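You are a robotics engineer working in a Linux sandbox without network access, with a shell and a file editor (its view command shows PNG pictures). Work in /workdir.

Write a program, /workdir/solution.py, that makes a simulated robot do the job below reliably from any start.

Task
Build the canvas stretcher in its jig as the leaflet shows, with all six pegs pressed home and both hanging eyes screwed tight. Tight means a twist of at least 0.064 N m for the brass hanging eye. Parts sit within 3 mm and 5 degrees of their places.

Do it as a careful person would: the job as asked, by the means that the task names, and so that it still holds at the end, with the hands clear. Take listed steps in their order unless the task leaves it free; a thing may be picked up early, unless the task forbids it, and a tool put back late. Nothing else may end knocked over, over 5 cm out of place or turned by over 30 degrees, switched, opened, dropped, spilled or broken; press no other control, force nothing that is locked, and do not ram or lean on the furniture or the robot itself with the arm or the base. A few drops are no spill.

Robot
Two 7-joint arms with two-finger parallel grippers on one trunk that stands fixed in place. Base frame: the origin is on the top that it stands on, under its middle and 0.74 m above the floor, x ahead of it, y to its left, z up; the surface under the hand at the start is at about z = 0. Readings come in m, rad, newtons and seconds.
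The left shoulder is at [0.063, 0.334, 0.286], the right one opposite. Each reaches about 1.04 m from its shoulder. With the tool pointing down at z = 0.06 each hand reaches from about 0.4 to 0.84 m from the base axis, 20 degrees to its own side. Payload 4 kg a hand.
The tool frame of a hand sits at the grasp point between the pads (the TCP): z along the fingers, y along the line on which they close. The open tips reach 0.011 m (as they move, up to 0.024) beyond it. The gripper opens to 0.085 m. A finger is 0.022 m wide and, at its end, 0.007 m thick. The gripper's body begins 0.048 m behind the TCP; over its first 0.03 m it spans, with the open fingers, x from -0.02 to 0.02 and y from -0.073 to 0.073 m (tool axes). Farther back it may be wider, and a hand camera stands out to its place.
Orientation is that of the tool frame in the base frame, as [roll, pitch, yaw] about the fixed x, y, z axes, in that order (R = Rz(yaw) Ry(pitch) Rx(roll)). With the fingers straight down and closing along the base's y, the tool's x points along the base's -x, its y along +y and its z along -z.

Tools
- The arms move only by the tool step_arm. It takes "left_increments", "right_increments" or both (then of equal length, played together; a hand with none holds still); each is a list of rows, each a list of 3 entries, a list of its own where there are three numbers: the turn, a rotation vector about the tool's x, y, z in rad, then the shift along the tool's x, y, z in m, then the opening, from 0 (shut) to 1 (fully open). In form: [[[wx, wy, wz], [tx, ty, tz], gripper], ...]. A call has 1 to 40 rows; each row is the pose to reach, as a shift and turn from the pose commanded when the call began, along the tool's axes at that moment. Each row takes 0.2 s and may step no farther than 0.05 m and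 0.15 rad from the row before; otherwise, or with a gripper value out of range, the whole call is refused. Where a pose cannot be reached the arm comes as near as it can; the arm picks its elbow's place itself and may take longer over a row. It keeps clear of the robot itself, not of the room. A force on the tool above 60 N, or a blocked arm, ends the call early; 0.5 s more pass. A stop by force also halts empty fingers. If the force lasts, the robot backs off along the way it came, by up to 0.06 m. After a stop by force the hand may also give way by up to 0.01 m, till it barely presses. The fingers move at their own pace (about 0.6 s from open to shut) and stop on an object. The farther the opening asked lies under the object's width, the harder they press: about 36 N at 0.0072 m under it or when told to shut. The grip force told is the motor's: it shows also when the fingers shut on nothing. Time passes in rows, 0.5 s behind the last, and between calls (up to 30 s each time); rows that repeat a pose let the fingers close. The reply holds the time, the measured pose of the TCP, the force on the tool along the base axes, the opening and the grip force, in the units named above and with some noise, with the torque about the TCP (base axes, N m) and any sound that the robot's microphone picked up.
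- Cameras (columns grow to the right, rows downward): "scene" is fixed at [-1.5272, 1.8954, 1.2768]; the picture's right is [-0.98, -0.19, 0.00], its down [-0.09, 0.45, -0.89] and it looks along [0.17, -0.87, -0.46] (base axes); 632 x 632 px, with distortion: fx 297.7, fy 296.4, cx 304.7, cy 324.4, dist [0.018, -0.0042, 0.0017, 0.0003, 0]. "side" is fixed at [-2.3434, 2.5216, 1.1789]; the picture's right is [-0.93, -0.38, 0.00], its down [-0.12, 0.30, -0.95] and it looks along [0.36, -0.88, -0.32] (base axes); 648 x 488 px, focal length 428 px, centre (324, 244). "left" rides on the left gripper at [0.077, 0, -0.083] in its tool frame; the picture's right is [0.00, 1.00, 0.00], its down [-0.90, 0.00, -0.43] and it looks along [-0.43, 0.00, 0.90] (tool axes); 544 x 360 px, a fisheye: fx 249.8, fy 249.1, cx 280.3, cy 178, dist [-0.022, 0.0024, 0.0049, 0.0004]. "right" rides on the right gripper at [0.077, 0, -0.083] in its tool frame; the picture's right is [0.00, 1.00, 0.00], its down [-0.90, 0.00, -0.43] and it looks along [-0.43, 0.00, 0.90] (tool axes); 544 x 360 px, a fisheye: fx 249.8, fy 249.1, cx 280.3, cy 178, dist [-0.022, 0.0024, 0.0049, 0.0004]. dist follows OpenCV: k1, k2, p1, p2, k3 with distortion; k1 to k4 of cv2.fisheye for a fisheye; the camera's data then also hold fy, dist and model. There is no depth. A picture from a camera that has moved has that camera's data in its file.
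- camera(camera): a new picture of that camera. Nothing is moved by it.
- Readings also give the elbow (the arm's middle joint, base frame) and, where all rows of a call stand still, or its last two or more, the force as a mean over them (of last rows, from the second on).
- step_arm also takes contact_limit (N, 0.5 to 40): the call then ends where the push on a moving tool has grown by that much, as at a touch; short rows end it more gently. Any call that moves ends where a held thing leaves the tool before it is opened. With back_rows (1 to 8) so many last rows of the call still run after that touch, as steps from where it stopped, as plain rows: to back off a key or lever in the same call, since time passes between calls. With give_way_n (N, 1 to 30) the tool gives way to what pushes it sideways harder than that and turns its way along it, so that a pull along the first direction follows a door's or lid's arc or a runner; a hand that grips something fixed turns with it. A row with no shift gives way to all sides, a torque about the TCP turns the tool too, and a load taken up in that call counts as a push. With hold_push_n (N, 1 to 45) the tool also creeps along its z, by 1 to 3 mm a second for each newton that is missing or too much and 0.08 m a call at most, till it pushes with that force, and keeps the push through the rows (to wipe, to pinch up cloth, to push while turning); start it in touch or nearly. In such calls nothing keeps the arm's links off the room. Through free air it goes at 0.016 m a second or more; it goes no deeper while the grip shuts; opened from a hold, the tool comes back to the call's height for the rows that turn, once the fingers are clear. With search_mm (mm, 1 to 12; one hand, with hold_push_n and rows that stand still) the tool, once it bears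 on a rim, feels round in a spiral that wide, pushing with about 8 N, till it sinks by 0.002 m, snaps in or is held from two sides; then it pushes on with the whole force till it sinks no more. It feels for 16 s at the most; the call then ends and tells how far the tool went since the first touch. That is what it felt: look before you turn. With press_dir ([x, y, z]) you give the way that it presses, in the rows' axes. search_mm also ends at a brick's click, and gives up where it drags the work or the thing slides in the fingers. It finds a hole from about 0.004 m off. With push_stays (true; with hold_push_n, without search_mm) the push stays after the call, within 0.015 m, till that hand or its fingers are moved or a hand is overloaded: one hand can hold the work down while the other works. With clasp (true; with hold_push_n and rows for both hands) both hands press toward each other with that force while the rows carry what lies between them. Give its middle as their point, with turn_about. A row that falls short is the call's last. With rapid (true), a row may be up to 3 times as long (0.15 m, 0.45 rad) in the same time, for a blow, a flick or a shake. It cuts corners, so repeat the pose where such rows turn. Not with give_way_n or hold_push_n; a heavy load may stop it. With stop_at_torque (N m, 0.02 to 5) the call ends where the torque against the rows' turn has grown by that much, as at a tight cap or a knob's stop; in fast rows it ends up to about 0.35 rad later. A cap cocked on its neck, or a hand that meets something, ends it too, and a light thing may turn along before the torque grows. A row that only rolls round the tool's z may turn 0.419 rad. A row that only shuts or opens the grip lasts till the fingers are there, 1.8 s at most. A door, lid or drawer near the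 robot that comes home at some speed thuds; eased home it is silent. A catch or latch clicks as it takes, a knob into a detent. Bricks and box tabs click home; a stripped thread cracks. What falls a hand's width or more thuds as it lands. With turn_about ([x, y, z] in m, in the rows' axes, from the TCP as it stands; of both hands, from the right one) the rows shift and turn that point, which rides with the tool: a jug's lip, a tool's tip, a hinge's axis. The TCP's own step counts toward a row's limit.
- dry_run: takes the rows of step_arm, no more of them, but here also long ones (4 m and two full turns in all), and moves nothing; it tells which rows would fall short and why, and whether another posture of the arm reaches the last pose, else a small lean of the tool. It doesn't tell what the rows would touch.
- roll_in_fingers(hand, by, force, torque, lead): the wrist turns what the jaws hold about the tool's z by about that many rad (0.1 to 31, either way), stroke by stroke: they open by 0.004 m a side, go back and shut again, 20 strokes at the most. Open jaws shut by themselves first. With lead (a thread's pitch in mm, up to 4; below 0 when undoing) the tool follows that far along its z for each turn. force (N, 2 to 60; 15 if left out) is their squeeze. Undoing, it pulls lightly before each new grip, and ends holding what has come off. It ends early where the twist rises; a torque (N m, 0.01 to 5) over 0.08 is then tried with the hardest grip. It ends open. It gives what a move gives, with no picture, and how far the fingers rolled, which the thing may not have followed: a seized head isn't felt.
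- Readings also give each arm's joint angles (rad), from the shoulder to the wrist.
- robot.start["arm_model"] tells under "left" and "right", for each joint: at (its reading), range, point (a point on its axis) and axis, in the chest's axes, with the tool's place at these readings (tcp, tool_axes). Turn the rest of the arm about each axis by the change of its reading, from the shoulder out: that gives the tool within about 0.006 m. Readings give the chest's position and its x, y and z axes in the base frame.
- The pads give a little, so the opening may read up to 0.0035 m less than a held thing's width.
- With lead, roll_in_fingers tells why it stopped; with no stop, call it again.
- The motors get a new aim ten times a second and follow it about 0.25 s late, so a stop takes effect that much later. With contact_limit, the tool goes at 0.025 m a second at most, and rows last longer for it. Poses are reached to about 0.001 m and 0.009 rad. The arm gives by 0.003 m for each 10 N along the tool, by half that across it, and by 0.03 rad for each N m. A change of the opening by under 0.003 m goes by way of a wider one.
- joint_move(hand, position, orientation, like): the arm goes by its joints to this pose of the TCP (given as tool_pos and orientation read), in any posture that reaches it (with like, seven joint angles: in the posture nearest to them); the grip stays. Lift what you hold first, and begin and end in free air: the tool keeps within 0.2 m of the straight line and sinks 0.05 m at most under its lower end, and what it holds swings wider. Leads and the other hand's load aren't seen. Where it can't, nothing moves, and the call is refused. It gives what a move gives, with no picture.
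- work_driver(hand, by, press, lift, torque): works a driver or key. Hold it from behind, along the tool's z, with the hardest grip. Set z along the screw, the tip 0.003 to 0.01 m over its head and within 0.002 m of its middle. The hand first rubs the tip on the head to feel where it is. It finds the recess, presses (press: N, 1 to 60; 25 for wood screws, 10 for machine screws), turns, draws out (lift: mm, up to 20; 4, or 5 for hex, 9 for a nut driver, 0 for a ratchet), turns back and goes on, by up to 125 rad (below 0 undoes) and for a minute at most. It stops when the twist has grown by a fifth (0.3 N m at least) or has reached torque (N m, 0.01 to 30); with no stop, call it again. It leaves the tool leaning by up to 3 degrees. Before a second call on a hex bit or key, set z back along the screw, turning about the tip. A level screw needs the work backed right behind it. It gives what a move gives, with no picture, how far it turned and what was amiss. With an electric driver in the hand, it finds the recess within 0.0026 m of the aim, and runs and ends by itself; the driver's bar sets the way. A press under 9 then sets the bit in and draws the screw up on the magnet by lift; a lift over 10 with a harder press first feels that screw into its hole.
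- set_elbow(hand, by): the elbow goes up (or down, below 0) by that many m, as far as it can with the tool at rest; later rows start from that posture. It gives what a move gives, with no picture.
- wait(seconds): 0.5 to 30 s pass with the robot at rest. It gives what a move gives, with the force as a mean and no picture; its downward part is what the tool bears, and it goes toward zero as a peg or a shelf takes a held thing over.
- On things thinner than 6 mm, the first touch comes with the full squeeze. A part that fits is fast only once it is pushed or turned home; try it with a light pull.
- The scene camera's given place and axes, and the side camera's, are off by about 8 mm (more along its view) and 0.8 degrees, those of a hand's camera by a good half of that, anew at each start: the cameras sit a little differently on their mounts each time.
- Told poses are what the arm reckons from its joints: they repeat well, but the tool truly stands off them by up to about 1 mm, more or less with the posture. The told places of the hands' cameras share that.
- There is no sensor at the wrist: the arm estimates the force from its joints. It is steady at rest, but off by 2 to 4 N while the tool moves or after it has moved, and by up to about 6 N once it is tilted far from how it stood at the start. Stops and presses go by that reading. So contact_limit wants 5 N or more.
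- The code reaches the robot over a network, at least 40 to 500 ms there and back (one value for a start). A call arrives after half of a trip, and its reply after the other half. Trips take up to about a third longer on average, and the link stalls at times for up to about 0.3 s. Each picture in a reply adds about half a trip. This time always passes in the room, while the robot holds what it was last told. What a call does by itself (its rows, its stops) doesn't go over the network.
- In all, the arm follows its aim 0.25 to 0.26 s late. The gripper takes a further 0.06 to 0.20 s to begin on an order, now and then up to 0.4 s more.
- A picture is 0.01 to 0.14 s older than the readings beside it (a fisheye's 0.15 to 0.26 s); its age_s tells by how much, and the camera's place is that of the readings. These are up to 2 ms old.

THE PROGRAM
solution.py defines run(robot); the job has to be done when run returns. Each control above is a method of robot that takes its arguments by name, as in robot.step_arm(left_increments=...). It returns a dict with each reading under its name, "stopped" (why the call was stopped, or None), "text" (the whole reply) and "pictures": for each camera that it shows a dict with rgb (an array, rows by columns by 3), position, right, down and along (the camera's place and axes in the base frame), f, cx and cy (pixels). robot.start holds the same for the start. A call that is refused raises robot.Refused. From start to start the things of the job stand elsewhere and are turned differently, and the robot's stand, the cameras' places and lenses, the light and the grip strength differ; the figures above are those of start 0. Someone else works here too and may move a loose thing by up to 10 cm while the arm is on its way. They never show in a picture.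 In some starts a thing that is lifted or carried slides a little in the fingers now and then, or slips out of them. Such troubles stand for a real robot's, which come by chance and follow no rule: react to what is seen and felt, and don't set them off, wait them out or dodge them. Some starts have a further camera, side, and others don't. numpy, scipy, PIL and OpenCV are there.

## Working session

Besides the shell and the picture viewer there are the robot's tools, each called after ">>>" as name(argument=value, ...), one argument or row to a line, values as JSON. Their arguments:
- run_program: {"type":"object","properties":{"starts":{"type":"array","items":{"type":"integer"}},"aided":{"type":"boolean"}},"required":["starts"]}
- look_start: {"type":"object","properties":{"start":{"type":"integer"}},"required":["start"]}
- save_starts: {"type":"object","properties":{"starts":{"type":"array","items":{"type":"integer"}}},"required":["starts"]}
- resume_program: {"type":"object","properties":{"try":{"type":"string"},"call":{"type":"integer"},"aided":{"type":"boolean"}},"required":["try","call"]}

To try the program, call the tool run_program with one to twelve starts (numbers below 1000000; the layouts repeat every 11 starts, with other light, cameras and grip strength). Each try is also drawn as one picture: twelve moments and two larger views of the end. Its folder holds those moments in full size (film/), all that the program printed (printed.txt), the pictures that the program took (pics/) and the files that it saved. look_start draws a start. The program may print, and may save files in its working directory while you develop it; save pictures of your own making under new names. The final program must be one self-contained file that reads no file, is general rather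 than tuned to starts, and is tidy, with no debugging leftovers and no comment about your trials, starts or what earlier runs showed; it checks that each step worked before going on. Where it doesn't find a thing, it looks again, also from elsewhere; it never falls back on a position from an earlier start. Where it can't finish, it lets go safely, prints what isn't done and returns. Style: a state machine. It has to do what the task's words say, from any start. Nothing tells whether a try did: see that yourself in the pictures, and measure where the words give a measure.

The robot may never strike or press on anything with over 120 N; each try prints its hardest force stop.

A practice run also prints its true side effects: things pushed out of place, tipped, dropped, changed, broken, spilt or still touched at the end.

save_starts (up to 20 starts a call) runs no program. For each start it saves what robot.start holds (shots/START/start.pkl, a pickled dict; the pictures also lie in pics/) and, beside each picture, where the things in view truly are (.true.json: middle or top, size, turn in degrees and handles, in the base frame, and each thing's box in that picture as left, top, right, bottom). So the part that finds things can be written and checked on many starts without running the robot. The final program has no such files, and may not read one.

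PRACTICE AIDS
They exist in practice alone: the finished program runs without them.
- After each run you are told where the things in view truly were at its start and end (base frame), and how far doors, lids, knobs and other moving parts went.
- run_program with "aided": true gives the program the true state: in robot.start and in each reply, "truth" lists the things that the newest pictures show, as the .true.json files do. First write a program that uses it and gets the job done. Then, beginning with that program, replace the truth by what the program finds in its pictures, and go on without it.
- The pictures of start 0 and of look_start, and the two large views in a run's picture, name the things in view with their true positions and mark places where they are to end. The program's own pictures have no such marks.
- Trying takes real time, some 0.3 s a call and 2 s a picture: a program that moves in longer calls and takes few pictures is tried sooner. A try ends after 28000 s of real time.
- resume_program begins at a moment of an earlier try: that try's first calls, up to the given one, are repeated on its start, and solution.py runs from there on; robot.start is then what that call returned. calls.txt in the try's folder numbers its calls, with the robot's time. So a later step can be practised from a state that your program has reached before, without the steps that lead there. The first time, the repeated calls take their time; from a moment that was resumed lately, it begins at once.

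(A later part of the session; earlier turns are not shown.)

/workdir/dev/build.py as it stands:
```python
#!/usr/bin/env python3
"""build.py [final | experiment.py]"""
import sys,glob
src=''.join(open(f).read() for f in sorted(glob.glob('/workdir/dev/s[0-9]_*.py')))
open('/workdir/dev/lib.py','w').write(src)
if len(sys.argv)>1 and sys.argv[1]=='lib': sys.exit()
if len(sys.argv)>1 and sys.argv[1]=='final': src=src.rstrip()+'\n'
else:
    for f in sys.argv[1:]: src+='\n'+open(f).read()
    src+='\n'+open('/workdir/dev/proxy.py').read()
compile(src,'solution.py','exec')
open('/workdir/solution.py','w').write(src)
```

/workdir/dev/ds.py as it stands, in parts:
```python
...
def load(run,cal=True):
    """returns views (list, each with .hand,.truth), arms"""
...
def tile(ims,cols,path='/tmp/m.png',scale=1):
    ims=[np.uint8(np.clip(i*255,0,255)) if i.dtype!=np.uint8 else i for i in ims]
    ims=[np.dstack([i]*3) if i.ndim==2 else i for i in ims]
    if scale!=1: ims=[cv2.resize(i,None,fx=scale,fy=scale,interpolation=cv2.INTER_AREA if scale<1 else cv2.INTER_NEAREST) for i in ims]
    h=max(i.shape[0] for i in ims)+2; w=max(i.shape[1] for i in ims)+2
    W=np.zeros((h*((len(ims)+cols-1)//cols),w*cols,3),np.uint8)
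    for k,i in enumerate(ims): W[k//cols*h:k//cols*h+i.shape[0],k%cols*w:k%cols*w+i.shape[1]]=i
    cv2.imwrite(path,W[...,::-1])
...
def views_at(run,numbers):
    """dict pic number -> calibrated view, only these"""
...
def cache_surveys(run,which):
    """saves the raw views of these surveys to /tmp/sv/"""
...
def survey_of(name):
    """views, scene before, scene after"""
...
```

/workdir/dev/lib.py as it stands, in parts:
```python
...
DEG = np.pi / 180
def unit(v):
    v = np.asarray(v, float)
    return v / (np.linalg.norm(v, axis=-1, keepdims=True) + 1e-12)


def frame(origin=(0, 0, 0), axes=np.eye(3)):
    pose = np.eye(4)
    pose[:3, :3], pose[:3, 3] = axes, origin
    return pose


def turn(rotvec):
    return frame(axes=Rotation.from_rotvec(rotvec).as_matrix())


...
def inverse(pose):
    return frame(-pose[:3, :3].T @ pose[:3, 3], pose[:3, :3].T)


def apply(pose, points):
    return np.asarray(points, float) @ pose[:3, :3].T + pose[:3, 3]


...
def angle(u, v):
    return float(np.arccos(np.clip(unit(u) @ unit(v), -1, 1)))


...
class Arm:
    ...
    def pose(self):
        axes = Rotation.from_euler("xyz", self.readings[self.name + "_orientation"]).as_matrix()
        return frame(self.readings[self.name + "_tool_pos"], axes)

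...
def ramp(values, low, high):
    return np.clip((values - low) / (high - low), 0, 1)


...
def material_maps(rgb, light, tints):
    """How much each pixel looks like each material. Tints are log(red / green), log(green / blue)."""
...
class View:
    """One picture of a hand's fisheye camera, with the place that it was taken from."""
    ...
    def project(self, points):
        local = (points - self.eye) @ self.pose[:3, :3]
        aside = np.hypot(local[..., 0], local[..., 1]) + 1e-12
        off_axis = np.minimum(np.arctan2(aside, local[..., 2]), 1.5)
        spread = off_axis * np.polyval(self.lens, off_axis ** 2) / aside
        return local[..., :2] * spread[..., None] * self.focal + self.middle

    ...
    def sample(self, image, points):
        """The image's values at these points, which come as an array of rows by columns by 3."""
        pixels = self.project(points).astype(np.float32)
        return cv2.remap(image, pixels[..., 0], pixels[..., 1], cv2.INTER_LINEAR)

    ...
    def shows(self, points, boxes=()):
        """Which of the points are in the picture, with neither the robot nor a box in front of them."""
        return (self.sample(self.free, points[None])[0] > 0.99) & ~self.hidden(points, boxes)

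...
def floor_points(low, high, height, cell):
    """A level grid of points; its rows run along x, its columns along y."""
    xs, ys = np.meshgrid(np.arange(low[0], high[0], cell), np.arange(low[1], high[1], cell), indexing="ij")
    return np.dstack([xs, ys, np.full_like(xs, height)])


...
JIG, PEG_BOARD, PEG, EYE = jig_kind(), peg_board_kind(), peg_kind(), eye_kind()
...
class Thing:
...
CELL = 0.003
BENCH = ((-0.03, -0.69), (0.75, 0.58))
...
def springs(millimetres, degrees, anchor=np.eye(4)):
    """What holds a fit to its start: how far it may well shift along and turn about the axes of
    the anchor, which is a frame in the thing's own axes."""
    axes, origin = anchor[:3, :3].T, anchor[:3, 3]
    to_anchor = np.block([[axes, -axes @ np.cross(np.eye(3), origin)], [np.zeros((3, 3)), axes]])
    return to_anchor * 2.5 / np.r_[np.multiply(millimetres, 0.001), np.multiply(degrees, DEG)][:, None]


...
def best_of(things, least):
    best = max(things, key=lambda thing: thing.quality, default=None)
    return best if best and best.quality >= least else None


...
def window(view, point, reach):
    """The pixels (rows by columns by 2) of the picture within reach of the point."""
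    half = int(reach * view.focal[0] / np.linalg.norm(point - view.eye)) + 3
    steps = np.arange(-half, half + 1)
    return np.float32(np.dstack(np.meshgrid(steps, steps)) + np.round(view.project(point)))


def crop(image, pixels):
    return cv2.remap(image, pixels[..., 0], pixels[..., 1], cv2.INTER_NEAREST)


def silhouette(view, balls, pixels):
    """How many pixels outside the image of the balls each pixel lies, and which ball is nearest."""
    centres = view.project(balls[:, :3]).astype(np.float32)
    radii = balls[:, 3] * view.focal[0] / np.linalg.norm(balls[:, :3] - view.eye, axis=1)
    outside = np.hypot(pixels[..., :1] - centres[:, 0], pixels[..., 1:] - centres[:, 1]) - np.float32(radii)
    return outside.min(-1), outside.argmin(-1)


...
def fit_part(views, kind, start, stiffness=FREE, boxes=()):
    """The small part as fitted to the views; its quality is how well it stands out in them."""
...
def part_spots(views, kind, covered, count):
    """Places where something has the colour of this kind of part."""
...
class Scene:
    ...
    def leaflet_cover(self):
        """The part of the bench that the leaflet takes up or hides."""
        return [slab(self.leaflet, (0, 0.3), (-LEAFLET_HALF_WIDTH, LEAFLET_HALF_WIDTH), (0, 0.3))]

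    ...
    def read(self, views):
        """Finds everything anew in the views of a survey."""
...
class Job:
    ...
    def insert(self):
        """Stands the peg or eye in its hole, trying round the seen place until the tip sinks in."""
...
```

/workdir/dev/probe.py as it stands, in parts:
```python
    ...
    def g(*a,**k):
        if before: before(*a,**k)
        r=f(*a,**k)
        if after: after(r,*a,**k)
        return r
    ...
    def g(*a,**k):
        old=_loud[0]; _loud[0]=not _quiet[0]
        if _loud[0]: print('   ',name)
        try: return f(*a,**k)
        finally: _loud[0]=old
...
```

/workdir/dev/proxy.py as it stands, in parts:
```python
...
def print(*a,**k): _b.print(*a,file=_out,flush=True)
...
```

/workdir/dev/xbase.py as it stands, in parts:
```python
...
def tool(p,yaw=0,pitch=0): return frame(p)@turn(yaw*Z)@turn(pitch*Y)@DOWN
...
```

```bash
cd /workdir; cat > /tmp/ins.py <<'E'
import re,glob,sys
for f in sorted(glob.glob('/workdir/runs/%s*/out.txt'%sys.argv[1])):
    t=open(f).read(); blks=re.split(r'^== ',t,flags=re.M); g='';ex=''
    for i,b in enumerate(blks):
        m=re.search(r'examined peg.*tilt(\S+)',b)
        if m: ex=m[1]
        m=re.search(r'grasp cost (.*) seat',b)
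        if m: g=m[1]
        if b.startswith('insert') and 'fit peg' in b:
            td=[]
            for m in re.finditer(r"contact_limit': (\d+)\}.*\n(?:.*>>.*\n)*\s+touch_down ends (\S+)",b): td.append(('W' if m[1]=='15' else '')+m[2])
            tilt=[re.findall(r'fit peg q(\S+) .*tilt(\S+)',x)[3] for x in b.split('regard')[1:] if len(re.findall(r'fit peg q(\S+) .*tilt(\S+)',x))>3]
            grip=re.findall(r'gap \S+ (\S+)',b)
            bad='FELL' if i+1<len(blks) and 'does not stand' in blks[i+1] else 'TR' if 'TROUBLE' in b else ''
            if len(td)>2 or bad or float(ex)>45: print(f.split('/')[3][4:],re.search(r'call (\d+)',b)[1],'tilt',ex,g.replace('gap 30 width 16 ',''),'F',grip[0] if grip else '',' '.join('q%s/%s'%x for x in tilt),'|',' '.join(td),bad)
E
python3 /tmp/ins.py 026
```

```text
start53 294 tilt 0.8 1.6 lean 0 pad 0.0,7.0 F 30.8 q0.99/0.3 | -0.5 -6.0 W-6.1 
start53 408 tilt 2.3 2.7 lean 40 pad -3.0,7.0 F 30.7 q0.97/0.7 | -0.5 -5.6 W-7.9 
start53 465 tilt 90.5 6.0 lean 20 pad 1.5,4.0 F 31.2 q0.80/21.6 q0.94/0.5 q0.96/6.7 | -1.6 -0.3 -0.4 -0.1 -0.1 0.0 -0.8 -0.5 -8.7 
start53 636 tilt 90.5 3.5 lean 0 gap 36 width 22 pad 3.0,3.3 F 30.8  | -1.4 -7.8 
start54 339 tilt 89.8 6.0 lean 30 pad 1.8,3.9 F 23.4 q0.93/7.4 | -1.5 -1.0 W-4.9 -4.9 W-6.1 FELL
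start54 422 tilt 75.5 5.0 lean 0 pad -1.5,7.0 F 24.0 q0.88/3.7 | -0.3 -6.9 
start54 458 tilt 90.2 5.6 lean 50 pad 4.5,4.5 F 21.7 q0.98/0.9 | -1.1 -4.7 W-7.2 
start54 495 tilt 77.5 4.3 lean 10 pad 0.0,7.0 F 23.8 q0.90/13.5 q0.94/0.3 | -0.6 -0.4 -1.2 W-4.5 -2.0 W-4.7 -4.2 W-6.0 FELL
start54 619 tilt 91.6 5.8 lean 20 pad 0.8,4.8 F 24.3 q0.80/22.2 q0.95/7.6 | -0.7 -1.1 W-4.1 -3.1 W-4.9 -3.0 W-5.1 FELL
start54 711 tilt 90.5 6.2 lean 30 pad 1.8,3.8 F 24.4 q0.85/21.6 q0.90/21.2 q0.83/21.1 q0.95/18.7 q0.85/20.5 q0.98/22.0 | -1.0 -0.1 -0.6 0.2 -0.7 -0.4 -1.4 -6.3 
start55 417 tilt 91.8 9.5 lean 24 gap 24 width 16 pad 1.9,1.7 F 41.0 q0.92/8.0 q0.92/12.4 q0.96/8.0 | 3.0 -9.9 
start55 464 tilt 89.1 5.8 lean 30 pad 1.8,3.8 F 40.6 q0.89/6.9 q0.95/0.2 | 0.1 -0.3 -0.7 -0.3 -0.5 -0.5 -0.1 -0.8 -8.1 
start55 537 tilt 90.8 4.9 lean 20 pad 0.8,4.9 F 40.7 q0.81/17.8 q0.94/0.3 q0.95/20.6 q0.95/8.6 | -0.1 -0.9 -1.2 W-3.0 -0.8 -0.7 -1.1 W-3.2 TR
start55 666 tilt 94.2 5.1 lean 20 pad 1.5,4.0 F 40.8 q0.80/22.5 q0.96/11.1 q0.86/8.0 q0.93/3.0 | 0.4 -0.5 -0.7 -0.3 -0.5 -0.6 0.2 -0.9 -7.1 
start55 848 tilt 94.2 4.7 lean 0 gap 36 width 22 pad 3.0,3.3 F 40.7  | -1.4 -8.1 
start56 209 tilt 14.3 1.8 lean 10 pad -0.0,7.0 F 42.7 q0.82/1.3 | -2.0 -6.0 W-6.9 
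start56 391 tilt 85.8 4.4 lean 20 pad 0.7,5.0 F 43.4 q0.87/12.9 q0.93/1.4 | -1.4 -0.6 -5.7 W-7.6 
start57 525 tilt 77.6 4.0 lean 60 pad -6.0,7.0 F 27.9 q0.90/5.2 | 0.2 -6.4 
start58 320 tilt 90.1 5.5 lean 20 pad 0.8,4.8 F 23.3 q0.79/21.2 q0.86/0.8 q0.91/13.1 q0.82/21.4 q0.94/18.5 | -0.1 -0.1 -0.8 -0.1 -0.4 -0.1 0.3 -0.5 -8.3 
start59 261 tilt 12.3 1.5 lean 0 pad -0.0,7.0 F 24.3 q0.94/6.0 | 0.1 -0.5 -6.7 
start59 301 tilt 91.8 5.7 lean 30 pad 1.8,3.9 F 23.6 q0.97/5.7 | -1.3 -8.4 
start60 236 tilt 97.9 5.5 lean 50 pad 3.4,4.2 F 26.7 q0.64/0.1 | 0.3 -1.0 W-8.6 
start60 373 tilt 92.3 5.1 lean 20 pad 0.8,4.9 F 26.1 q0.77/21.6 q0.95/11.4 q0.94/2.3 | 0.7 -0.7 -8.5 
start60 427 tilt 89.3 5.2 lean 30 pad 1.8,3.9 F 27.4 q0.97/3.1 | -1.8 -6.7 
start61 443 tilt 90.0 5.3 lean 20 pad 1.5,4.0 F 33.8 q0.93/16.0 q0.97/7.5 | -0.2 -0.6 -8.8 
start62 185 tilt 3.0 1.9 lean 10 pad -0.0,7.0 F 38.3 q0.95/5.8 | 0.3 -1.8 W-8.3 
start62 334 tilt 5.4 3.1 lean 40 pad -3.0,7.0 F 39.0 q0.85/0.3 | -0.1 -5.8 W-7.2 
start62 372 tilt 91.3 5.9 lean 40 pad 3.2,3.8 F 36.0 q0.92/0.8 | -1.1 -7.9 
start63 407 tilt 101.3 9.2 lean 51 gap 24 width 16 pad 5.0,1.5 F 31.1 q0.92/2.9 | 0.9 -0.8 -8.5 
start63 478 tilt 90.8 5.8 lean 20 pad 1.5,4.0 F 30.7 q0.89/16.5 q0.92/1.8 q0.94/11.8 q0.91/1.5 | -0.8 -0.7 -1.3 W-1.6 -0.5 -0.5 -0.7 -0.3 -6.4 
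```

```bash
cd /workdir; cat > /tmp/ins2.py <<'E'
import re,glob,sys
for f in sorted(glob.glob('/workdir/runs/02[0-5]*/out.txt')):
    t=open(f).read(); blks=re.split(r'^== ',t,flags=re.M); g='';ex='0'
    for i,b in enumerate(blks):
        m=re.search(r'examined peg.*? tilt(\S+)',b)
        if m: ex=m[1]
        m=re.search(r'grasp cost (.*) seat',b)
        if m: g=m[1]
        if b.startswith('insert') and 'fit peg' in b and float(ex)>45:
            td=[]
            for m in re.finditer(r"contact_limit': (\d+)\}.*\n(?:.*>>.*\n)*\s+touch_down ends (\S+)",b): td.append(('W' if m[1]=='15' else '')+m[2])
            o=[]
            for x in b.split('regard')[1:]:
                F=re.findall(r'fit peg q(\S+) .*?tilt(\S+) \| err \[(.*?)\] true yaw \S+ tilt (\d+)',x)
                if len(F)>3: o.append('[%s T%s e%s]'%(' '.join('%s/%.0f'%(q[1:],float(tl)) for q,tl,_,_ in F[:4]),F[3][3],','.join(F[3][2].split())))
            print(f.split('/')[3].replace('_start','/'),re.search(r'call (\d+)',b)[1],g.replace('gap 30 width 16 ','')[4:],' '.join(o),'|',' '.join(td))
E
python3 /tmp/ins2.py
```

```text
020/28 179 lean 50 pad 6.0,4.0 [.98/0 .91/15 .94/19 .98/1 T1 e-0.3,-0.3,-0.7] | -0.2 -6.2
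020/28 378 lean 20 pad 1.5,4.0 [.87/5 .76/10 .89/20 .87/6 T2 e-0.6,-2.2,1.1] | 0.5 -0.4 -6.2
020/30 174 lean 61 pad -7.5,2.0 [.98/1 .94/10 .96/22 .98/1 T1 e-0.2,0.1,0.4] | 0.4 -7.9
020/30 395 lean 20 pad 1.5,4.0 [.95/2 .85/6 .76/20 .95/2 T0 e0.1,1.4,-1.4] | -1.0 -6.5
020/31 385 lean 20 pad 1.5,4.0 [.88/10 .59/17 .86/20 .87/16 T1 e0.5,2.5,0.1] [.90/4 .94/13 .70/20 .95/10 T19 e1.1,0.9,-0.8] | 0.0 -0.6 -1.0 W-2.6 -0.5 -0.8 -0.6 -0.2 -0.9 -7.2
021/34 457 lean 20 pad -0.5,5.5 [.85/0 .84/12 .82/16 .85/0 T0 e-0.1,0.7,0.2] | -0.2 -7.9
021/35 219 lean 30 pad 2.5,5.2 [.91/1 .87/15 .92/20 .91/1 T1 e1.2,-0.7,-0.7] | -0.6 -6.9
021/36 315 lean 50 pad 4.4,4.6 [.93/1 .89/14 .91/20 .93/1 T3 e0.9,-0.3,-0.8] | -0.6 -9.0
021/38 242 lean 50 pad 5.0,6.6 [.93/2 .92/19 .86/15 .94/5 T2 e-2.2,0.8,-0.6] | 0.2 -1.5 W-8.3
021/38 359 lean 30 pad -1.8,3.8 [.96/4 .96/11 .92/14 .96/6 T1 e-1.5,2.4,0.] [.97/0 .96/10 .96/12 .97/0 T6 e-1.5,2.5,0.3] [.97/0 .96/10 .96/12 .97/0 T7 e-1.5,2.6,-0.5] | -0.0 -0.3 -0.4 -0.2 -0.2 -0.4 0.1 -0.1 -0.6 0.1 -0.3 -0.7 -0.2 0.0 0.0 -0.1 -7.9
022/33 294 lean 20 pad 0.8,4.8 [.93/0 .82/8 .71/20 .93/1 T1 e-0.2,0.9,-1.3] | -1.8 -7.4
022/33 583 lean 30 pad 1.7,4.1 [.40/8 .36/8 .31/20 .38/11 T4 e-1.3,-1.,-0.4] | -0.2 -7.3
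022/37 404 lean 24 gap 24 width 16 pad 1.9,1.7 [.80/13 .48/18 .82/21 .81/19 T2 e-2.4,2.5,1.1] [.87/0 .97/12 .75/21 .97/9 T17 e-0.7,1.,0.6] [.85/3 .93/11 .74/19 .93/7 T9 e-0.1,0.5,0.3] | 0.8 -6.7
022/39 178 lean 50 pad 4.5,4.5 [.95/0 .88/15 .90/20 .95/0 T2 e0.2,0.7,0.] | 0.6 -8.6
022/39 339 lean 20 pad 0.8,4.8 [.91/9 .83/4 .83/20 .87/15 T2 e-2.,1.6,-1.3] [.95/0 .83/6 .80/20 .95/1 T13 e-1.6,1.4,-1.9] | -0.9 -0.6 -2.6 W-7.7
022/40 376 lean 50 pad -4.4,4.6 [.00/0 .00/20 .00/20 .00/1 T1 e0.1,0.7,0.7] | 0.6 -8.2
022/40 577 lean 20 pad 0.8,4.8 [.81/12 .66/11 .82/21 .82/16 T2 e-1.3,4.4,-1.7] [.88/0 .96/11 .74/21 .96/7 T15 e0.1,2.4,-2.7] | -2.5 -0.7 -7.9
022/42 477 lean 20 pad 0.8,4.8 [.80/12 .50/16 .83/21 .83/17 T1 e-1.5,3.,0.2] [.95/2 .96/6 .81/21 .95/2 T17 e-1.,1.5,-1.3] | -0.8 -1.1 W-4.5
022/42 518 lean 50 pad -4.4,4.6 [.96/2 .94/7 .95/20 .96/2 T0 e-0.4,1.1,0.1] | 0.1 -8.4
025/44 578 lean 20 pad 0.8,4.8 [.96/2 .68/14 .75/20 .97/2 T1 e-0.3,0.8,-0.8] | -0.7 -8.3
025/44 620 lean 20 pad 0.8,4.9 [.93/8 .75/10 .88/20 .90/14 T2 e0.3,1.6,-0.5] [.89/8 .86/17 .76/19 .88/13 T13 e-0.7,0.,0.2] [.88/9 .69/11 .86/20 .88/13 T0 e1.,1.,0.5] [.93/3 .93/10 .76/19 .94/4 T15 e-0.6,-0.6,0.4] | 0.3 -0.7 -1.3 W-2.2 -0.4 -0.7 -0.8 0.3 -0.6 -6.5
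025/44 812 lean 0 gap 36 width 22 pad 3.0,3.3  | -2.2 -8.0
025/46 667 lean 50 pad 5.1,6.5 [.92/1 .91/19 .85/14 .92/1 T1 e-0.,0.,-1.7] | -1.3 -6.9
025/49 206 lean 50 pad 3.4,4.2 [.93/0 .87/8 .92/20 .93/1 T0 e-1.,-0.2,-0.8] | -0.7 -8.7
025/49 418 lean 10 pad 0.0,7.0 [.89/12 .77/6 .83/20 .87/15 T1 e-0.8,1.6,0.5] [.92/0 .95/8 .79/20 .94/3 T16 e-0.9,1.,0.3] | 0.8 -0.9 -1.5 W-8.7
025/52 357 lean 24 gap 24 width 16 pad 2.0,1.6 [.98/2 .93/4 .72/20 .98/2 T2 e0.3,-0.6,0.1] | 0.1 -8.4
025/52 555 lean 60 pad -6.0,7.0 [.98/1 .75/12 .96/11 .98/1 T0 e0.2,-0.1,-0.2] | -0.4 -6.1
025/52 661 lean 40 pad 3.2,3.8 [.96/2 .91/8 .97/19 .96/3 T0 e-1.1,1.5,-1.5] | -1.0 -8.6
```

```bash
cd /workdir; cat > /tmp/hand.py <<'E'
"""collects the in-hand views of pegs (first regard after a pick), with truth where there is some"""
from ds import *
import re
out=[]
for f in sorted(glob.glob('/workdir/runs/02[0-6]*/out.txt')):
    run=f.split('/')[3]
    if run.startswith(('023','024','025_start46')) or not os.path.exists(f'/workdir/runs/{run}/log.pkl'): continue
    t=open(f).read(); blks=re.split(r'^== ',t,flags=re.M); items=[]; g=''
    for i,b in enumerate(blks):
        m=re.search(r'grasp cost (.*) seat',b)
        if m: g=m[1]
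        if b.startswith('insert') and 'fit peg' in b:
            m=re.search(r'regard\n.*pic (\d+)\n(?:.*>>.*\n)*\s+fit peg q\S+ \[(.*?)\] yaw(\S+) tilt.*moved \[(.*?)\]',b)
            if m: items.append((int(m[1]),np.array(m[2].split(),float)-np.array(m[4].split(),float),g,int(re.search(r'call (\d+)',b)[1])))
    if not items: continue
    V=views_at(run,[i[0] for i in items])
    for pic,c,g,call in items:
        v=V[pic]; d={k:x for k,x in v.__dict__.items() if k not in('maps','light','arm','free')}; d['cast']=v.arm.cast; d['free']=np.uint8(v.free)
        out.append((run,call,d,c*1e-3,g))
pickle.dump(out,open('/tmp/hand.pkl','wb')); print(len(out))
E
time dev/py /tmp/hand.py; cat > /tmp/h2.py <<'E'
from ds import *
D=pickle.load(open('/tmp/hand.pkl','rb'))
def mk(d):
    v=View.__new__(View); v.__dict__.update(d); v.free=np.float32(v.free)
    logs=np.log(cv2.GaussianBlur(v.rgb.astype(np.float32),(0,0),0.6)+8); v.light=logs[...,:2].mean(2)
    v.maps=material_maps(v.rgb,v.light,-np.diff(logs)-d['cast']); return v
if __name__=='__main__':
  ims=[]
  for run,call,d,c,g in D:
    if (run[4:],call) in (('start42',477),('start40',577),('start44',620),('start44',578),('start58',320),('start38',359)):
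        v=mk(d); p=Thing(PEG,frame(c-0.01425*Z)); u=np.int32(v.project(c)); sl=np.s_[u[1]-40:u[1]+40,u[0]-40:u[0]+40]
        px=window(v,c,0.03); o,_=silhouette(v,p.balls,px)
        a=crop(v.rgb,px); m=np.dstack([crop(v.maps['peg'],px),crop(v.maps['peg'],px),1-crop(v.free,px)]); m[np.abs(o)<0.5]=(1,0,0)
        ims+=[cv2.resize(a,(300,300),interpolation=cv2.INTER_CUBIC),cv2.resize(np.float32(m),(300,300),interpolation=cv2.INTER_NEAREST)]; print(run,call)
  tile(ims,4)
E
dev/py /tmp/h2.py
```

```text
164
021_start38 359
022_start40 577
022_start42 477
025_start44 578
025_start44 620
026_start58 320
real	0m8.404s
user	0m6.377s
sys	0m1.788s
```

View /tmp/m.png

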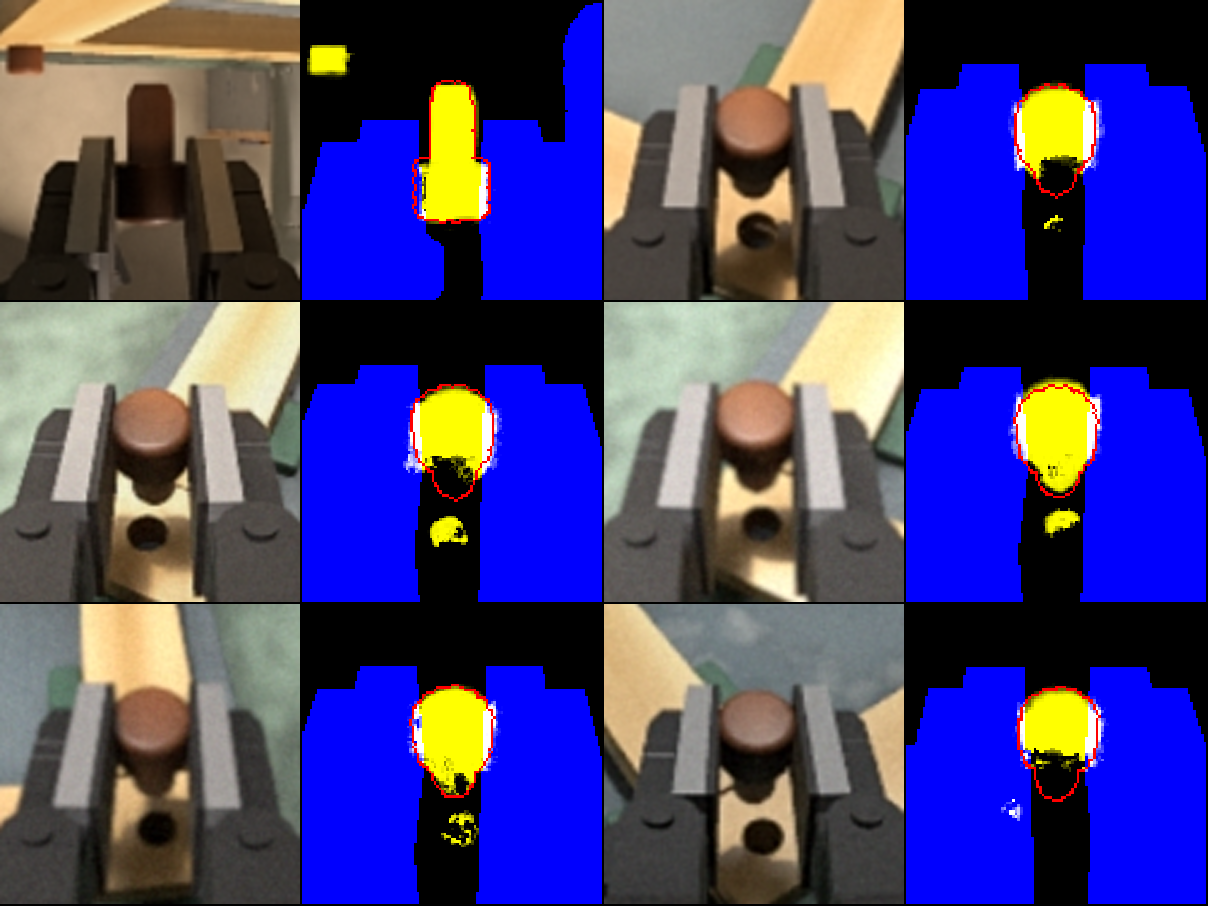

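```bash
cd /workdir; cat > /tmp/h3.py <<'E'
from ds import *
import sys; sys.path.insert(0,'/tmp')
from h2 import D,mk
rows=[]
def fitit(v,prior,pivots,pv):
    grip=inverse(inverse(v.tool)@prior)@frame(apply(inverse(v.tool)@prior,PEG.hold*Z))
    st=springs((2.5,2.5,2.5),(1.5,pv,1.5),grip)
    fits=[fit_part([v],PEG,prior@grip@turn(p*DEG*Y)@inverse(grip),st) for p in pivots]; fits[0].quality+=0.03
    b=best_of(fits,-1)
    return fit_part([v],PEG,b.pose,st) if len(pivots)>1 else b
for run,call,d,c,g in D:
    v=mk(d); slant=np.degrees(angle(v.tool[:3,2],-Z))
    if slant<25 and len(rows)%4: pass
    prior=frame(c-0.01425*Z); T=[t for t in (v.truth or []) if t['name']=='wooden peg' and np.linalg.norm(t['centre']-c)<0.012]
    base=v.maps['peg'].copy(); r=[slant]
    for dark,piv,pv in ((None,(0,-20,20),10),(None,(0,),3),((4.0,3.7),(0,-20,20),10),((4.0,3.7),(0,),10),((4.0,3.7),(0,),3),((4.2,3.8),(0,),3)):
        v.maps['peg']=base if dark is None else np.maximum(base,ramp(v.light,*dark)*v.free)
        f=fitit(v,prior,piv,pv); tip=f.pose[:3,3]; e=np.nan,np.nan
        if T:
            tt=np.array(T[0]['centre'])-0.01425*Z; s=unit(tt-v.eye); dd=tip-tt; e=np.linalg.norm(dd-(dd@s)*s)*1e3,np.linalg.norm(dd[:2])*1e3
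        r+=[f.quality,np.degrees(angle(f.pose[:3,2],Z)),*e]
    rows.append(r)
R=np.array(rows); np.set_printoptions(linewidth=200,suppress=True)
for name,sel in (('slant<25',R[:,0]<25),('25-55',(R[:,0]>=25)&(R[:,0]<55)),('>55',R[:,0]>=55)):
    print(name,sel.sum(),np.isfinite(R[sel,3]).sum())
    for k in range(6):
        A=R[sel][:,1+4*k:5+4*k]; print('  ',k,'q p10 %.2f'%np.percentile(A[:,0],10),'tilt',np.percentile(A[:,1],[50,90,100]).round(1),'perp',np.nanpercentile(A[:,2],[50,90,100]).round(1),'xy',np.nanpercentile(A[:,3],[50,90,100]).round(1))
E
time dev/py /tmp/h3.py
```

```text
slant<25 93 57
   0 q p10 0.78 tilt [ 0.9  5.8 25.1] perp [0.8 3.1 6.5] xy [0.7 3.4 8.4]
   1 q p10 0.78 tilt [0.2 0.7 1.5] perp [0.7 1.4 2.6] xy [0.7 1.4 2.7]
   2 q p10 0.70 tilt [ 1.2  5.7 30.6] perp [0.7 3.3 9.6] xy [ 0.8  3.4 10.8]
   3 q p10 0.68 tilt [ 0.8  2.9 10.8] perp [0.7 2.2 4.4] xy [0.7 2.2 4.4]
   4 q p10 0.68 tilt [0.2 0.7 1.7] perp [0.7 1.5 4. ] xy [0.7 1.5 3.8]
   5 q p10 0.60 tilt [0.2 0.7 1.1] perp [0.7 1.4 4. ] xy [0.8 1.3 3.8]
25-55 39 24
   0 q p10 0.70 tilt [1.  2.9 6.7] perp [0.8 2.3 3. ] xy [0.8 2.3 3.1]
   1 q p10 0.74 tilt [0.1 0.2 0.6] perp [0.7 1.4 1.8] xy [0.7 1.6 1.8]
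   2 q p10 0.61 tilt [ 1.1  4.5 20.6] perp [0.8 2.1 4.4] xy [0.8 2.2 4.6]
   3 q p10 0.64 tilt [0.6 1.3 2. ] perp [0.7 1.4 2.5] xy [0.7 1.4 2.6]
   4 q p10 0.64 tilt [0.1 0.1 0.4] perp [0.7 1.2 2.2] xy [0.7 1.5 2.3]
   5 q p10 0.63 tilt [0.1 0.1 0.4] perp [0.7 1.1 2.3] xy [0.7 1.5 2.4]
>55 32 15
   0 q p10 0.79 tilt [14.1 21.6 22.6] perp [4.4 7.  7.6] xy [4.3 7.7 8.7]
   1 q p10 0.72 tilt [1.  1.9 2.1] perp [0.7 1.5 1.9] xy [1.3 2.2 3.1]
   2 q p10 0.88 tilt [ 6.2 10.4 16.4] perp [2.  3.3 3.7] xy [2.7 4.1 4.7]
   3 q p10 0.90 tilt [ 4.2  8.3 13.2] perp [1.5 2.4 3. ] xy [2.1 3.4 3.9]
   4 q p10 0.86 tilt [1.  1.8 2. ] perp [0.6 1.3 1.5] xy [0.9 2.2 2.5]
   5 q p10 0.83 tilt [0.7 1.4 1.8] perp [0.6 1.  1.5] xy [0.9 2.1 2.4]
real	1m19.531s
user	1m18.722s
sys	0m0.731s
```

```bash
cd /workdir; cat > /tmp/cv.py <<'E'
from ds import *
cache_surveys('026_start54',[0,180,363,651])
V,_,sc=survey_of('026_start54_0'); P=np.array([0.076,-0.24,0.014])
for n in ('0','180','363'):
    V,_,sc=survey_of('026_start54_'+n); print(n,[ (i,round(float(unit(v.eye-P)[2]),2)) for i,v in enumerate(V) if v.shows(P[None])[0]],[np.round(s,3) for s in part_spots(V,PEG,sc.leaflet_cover(),12) if s[0]<0.13])
V,_,sc=survey_of('026_start54_0')
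pts=floor_points(*BENCH,0.01,CELL); cnt=sum((v.sample(v.free,pts)>0.99)*(unit(v.eye-pts)[...,2]>0.55) for v in V)
im=cv2.applyColorMap(np.uint8(np.clip(cnt,0,4)*63),cv2.COLORMAP_VIRIDIS)[...,::-1].copy()
c=np.int32((P[:2]-BENCH[0])/CELL); cv2.circle(im,(int(c[1]),int(c[0])),3,(255,0,0),1)
ims=[cv2.resize(im[::-1,::-1],None,fx=1.3,fy=1.3)]
for v in V[-4:]:
    a=(v.rgb*(0.5+0.5*v.free[...,None])).astype(np.uint8); u=np.int32(v.project(P)); cv2.circle(a,(int(u[0]),int(u[1])),12,(255,0,0),1); ims.append(a)
tile(ims,2)
E
dev/py /tmp/cv.py
```

```text
0 [(9, 0.76), (10, 0.67)] [array([ 0.081, -0.24 ,  0.03 ]), array([ 0.039, -0.543,  0.006]), array([-0.03 , -0.21 ,  0.006]), array([-0.027,  0.213,  0.006]), array([-0.006, -0.192,  0.03 ]), array([ 0.069, -0.153,  0.006])]
180 [(4, 0.58)] [array([ 0.081, -0.243,  0.03 ]), array([ 0.039, -0.543,  0.006]), array([ 0.003, -0.171,  0.042]), array([-0.03 ,  0.216,  0.006]), array([ 0.069, -0.15 ,  0.006])]
363 [(4, 0.66), (7, 0.62)] [array([ 0.078, -0.24 ,  0.03 ]), array([ 0.039, -0.543,  0.006]), array([-0.03 , -0.216,  0.006]), array([-0.03 ,  0.216,  0.006]), array([ 0.012, -0.183,  0.042]), array([-0.003, -0.192,  0.03 ])]
```

View /tmp/m.png

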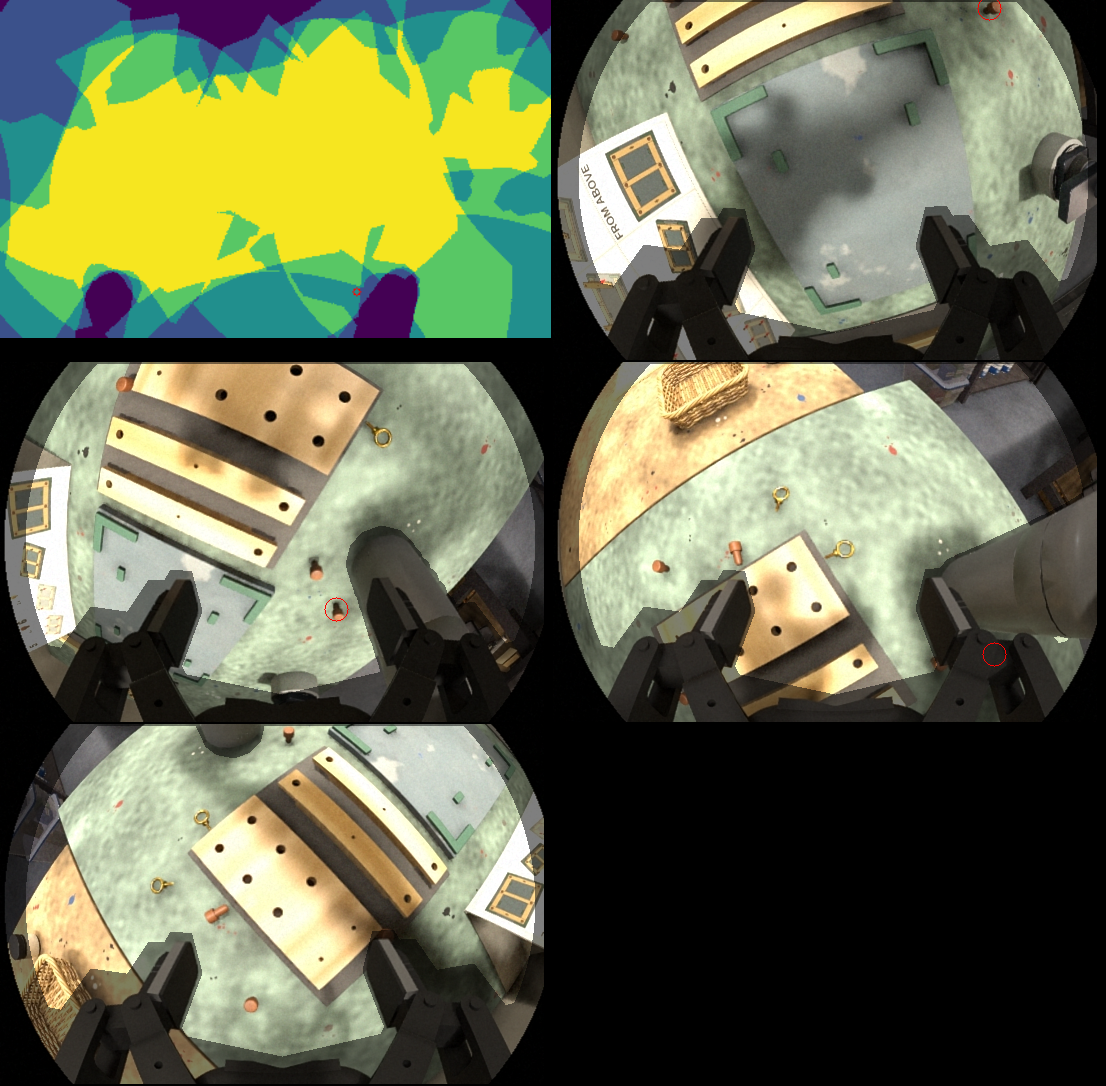

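```bash
cd /workdir; dev/story 026_start61 480 700 "peg q0.[4-9]" | cut -c1-110; awk '/^== /{c=$6} c>=495 && c<=512' runs/026_start61/out.txt | sed 's/  */ /g' | cut -c1-200 | tail -14; echo; dev/story 026_start62 390 860 "eye q0.[4-9]" | cut -c1-110
```

```text
487: == set_down t 837.9 call 487 right seat None
492: examined peg q0.96 [ 386.8 -606.7 7.9] yaw-132.8 tilt89.8
498: grasp cost 6.3 lean 20 gap 30 width 16 pad 0.8,4.7 seat 10
508: !! TROUBLE stopped (right hand): the held thing left the tool; the commanded pose is now the measured one
510: == survey t 896.8 call 510 right seat 10
510: seen peg q0.87 [ 686.2 -327.7 9.6] yaw67.5 tilt105.1
510: filled [0, 1, 2, 3, 4, 5, 6, 7, 8, 9] done [2, 8, 9, 3, 5, 1, 0, 6, 7, 4]
553: examined peg q0.95 [ 686.4 -326.7 7.8] yaw57.3 tilt88.0
560: !! TROUBLE no hand gets at the peg
562: examined peg q0.95 [ 686.4 -327. 7.7] yaw57.3 tilt88.4
569: !! TROUBLE no hand gets at the peg
571: == survey t 1046.9 call 571 left seat None
571: seen peg q0.91 [ 686.2 -327.3 8. ] yaw63.2 tilt93.2
571: filled [0, 1, 2, 3, 4, 5, 6, 7, 8, 9] done [2, 8, 9, 3, 5, 1, 0, 6, 7, 4]
612: == drag t 1141.6 call 612 right seat None
612: !! TROUBLE no hand gets there
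616: examined peg q0.95 [ 686.4 -326.8 7.8] yaw57.2 tilt88.2
624: !! TROUBLE no hand gets at the peg
626: examined peg q0.95 [ 686.5 -326.7 7.8] yaw57.5 tilt88.3
633: !! TROUBLE no hand gets at the peg
635: == survey t 1203.0 call 635 left seat None
635: filled [0, 1, 2, 3, 4, 5, 6, 7, 8, 9] done [2, 8, 9, 3, 5, 1, 0, 6, 7, 4]
678: !! TROUBLE the peg is not where it was seen
684: !! TROUBLE no peg is to be seen
686: == survey t 1296.5 call 686 right seat None
686: seen peg q0.88 [ 685.4 -327. 8.7] yaw62.8 tilt94.8
686: filled [0, 1, 2, 3, 4, 5, 6, 7, 8, 9] done [2, 8, 9, 3, 5, 1, 0, 6, 7, 4]
 #548 joint_move l t 983.8 [0.2419, 0.0379, 0.173] F [3.0, -1.6, -1.0] M [0.33, 0.36, 0.26] gap 0.0848 0.0
 #550 camera l pic 86
 #551 joint_move l t 989.6 [0.2879, 0.2395, 0.1931] F [-2.2, -1.9, 0.8] M [0.17, -0.21, -0.18] gap 0.0848 0.1
 #553 camera l pic 87
 seen jig q0.92 [352.9 -60.1 9.2] yaw-0.0 tilt0.0
 seen peg board q0.98 [ 342.8 -450.2 13.1] yaw-0.0 tilt0.0
 seen peg q0.87 [ 686.2 -327.7 9.6] yaw67.5 tilt105.1
 seen eye q0.95 [ 220.6 -507.1 9.1] yaw-13.0 tilt117.3
 seen eye q0.88 [ 517.6 -142. 4.7] yaw154.3 tilt101.0
 seen eye q0.39 [ -18. -105.3 29.8] yaw126.0 tilt64.9
 seen eye q0.38 [ 12.4 -119.1 51.5] yaw-91.7 tilt132.3
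 seen eye q0.38 [ -27. -214.5 24.2] yaw-93.9 tilt133.9
 seen eye q0.35 [ 4.9 -154.3 46.4] yaw-115.6 tilt128.4
 filled [0, 1, 2, 3, 4, 5, 6, 7, 8, 9] done [2, 8, 9, 3, 5, 1, 0, 6, 7, 4]

393: examined eye q0.87 [ 457.6 -392.1 10.4] yaw78.5 tilt96.5
399: grasp cost 3.9 lean 0 gap 36 width 22 pad -6.0,3.3 seat 11
409: == right_eye t 641.0 call 409 right seat 11
415: !! TROUBLE the eye does not meet the frame where it should
425: == set_down t 667.5 call 425 right seat 11
430: == survey t 680.3 call 430 right seat 11
430: seen eye q0.89 [ 235.6 -542.5 2.4] yaw-135.6 tilt94.9
430: seen eye q0.46 [422.9 -34.3 41.2] yaw65.1 tilt131.0
430: filled [0, 1, 2, 3, 4, 5, 6, 7, 8, 9, 10] done [2, 8, 9, 3, 5, 10, 1, 0, 6, 7, 4]
474: examined eye q0.90 [ 236.3 -542. 5.3] yaw-135.7 tilt102.1
481: grasp cost 4.5 lean 0 gap 36 width 22 pad 4.5,3.3 seat 11
491: == right_eye t 808.3 call 491 right seat 11
506: == screw t 833.1 call 506 right seat 11
541: !! TROUBLE the eye is not where it was seen
547: !! TROUBLE no eye is to be seen
549: == survey t 976.2 call 549 right seat None
549: seen eye q0.89 [531.2 266.4 5.3] yaw-174.8 tilt85.5
549: filled [0, 1, 2, 3, 4, 5, 6, 7, 8, 9, 10, 11] done [2, 8, 9, 3, 5, 10, 1, 0, 6, 7, 11, 4]
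591: examined eye q0.93 [531.9 266.5 5.4] yaw-178.4 tilt84.8
597: grasp cost 3.5 lean 0 gap 50 width 38 pad 6.0,6.1 seat None
597: !! TROUBLE something is in the way at the eye
606: == survey t 1075.7 call 606 left seat None
606: filled [0, 1, 2, 3, 4, 5, 6, 7, 8, 9, 10, 11] done [2, 8, 9, 3, 5, 10, 1, 0, 6, 7, 11, 4]
606: !! TROUBLE no eye is to be seen
649: == survey t 1158.2 call 649 right seat None
649: seen eye q0.72 [528. 269.5 8.9] yaw116.6 tilt127.7
649: seen eye q0.52 [428.1 -41.1 31.6] yaw-143.6 tilt55.7
649: filled [0, 1, 2, 3, 4, 5, 6, 7, 8, 9, 10, 11] done [2, 8, 9, 3, 5, 10, 1, 0, 6, 7, 11, 4]
690: examined eye q0.91 [531.7 266.2 5.4] yaw-177.6 tilt84.4
696: grasp cost 3.9 lean 0 gap 50 width 38 pad 6.0,6.2 seat None
706: == set_down t 1273.8 call 706 left seat None
710: examined eye q0.93 [529.9 270.4 5.3] yaw-178.7 tilt85.6
716: grasp cost 3.8 lean 0 gap 50 width 38 pad 6.0,5.9 seat None
716: !! TROUBLE something is in the way at the eye
725: == survey t 1309.8 call 725 left seat None
725: filled [0, 1, 2, 3, 4, 5, 6, 7, 8, 9, 10, 11] done [2, 8, 9, 3, 5, 10, 1, 0, 6, 7, 11, 4]
725: !! TROUBLE no eye is to be seen
767: == survey t 1398.0 call 767 right seat None
767: seen eye q0.92 [529.7 270.3 4.9] yaw-175.4 tilt84.1
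767: filled [0, 1, 2, 3, 4, 5, 6, 7, 8, 9, 10, 11] done [2, 8, 9, 3, 5, 10, 1, 0, 6, 7, 11, 4]
808: == drag t 1478.2 call 808 left seat None
813: == survey t 1501.0 call 813 left seat None
813: seen eye q0.43 [424.2 -34.9 39.4] yaw-3.2 tilt125.6
813: filled [0, 1, 2, 3, 4, 5, 6, 7, 8, 9, 10, 11] done [2, 8, 9, 3, 5, 10, 1, 0, 6, 7, 11, 4]
813: !! TROUBLE no eye is to be seen
855: == survey t 1586.4 call 855 right seat None
855: seen eye q0.57 [428.8 -37.1 33.7] yaw-129.2 tilt50.2
855: filled [0, 1, 2, 3, 4, 5, 6, 7, 8, 9, 10, 11] done [2, 8, 9, 3, 5, 10, 1, 0, 6, 7, 11, 4]
855: !! TROUBLE no eye is to be seen
```

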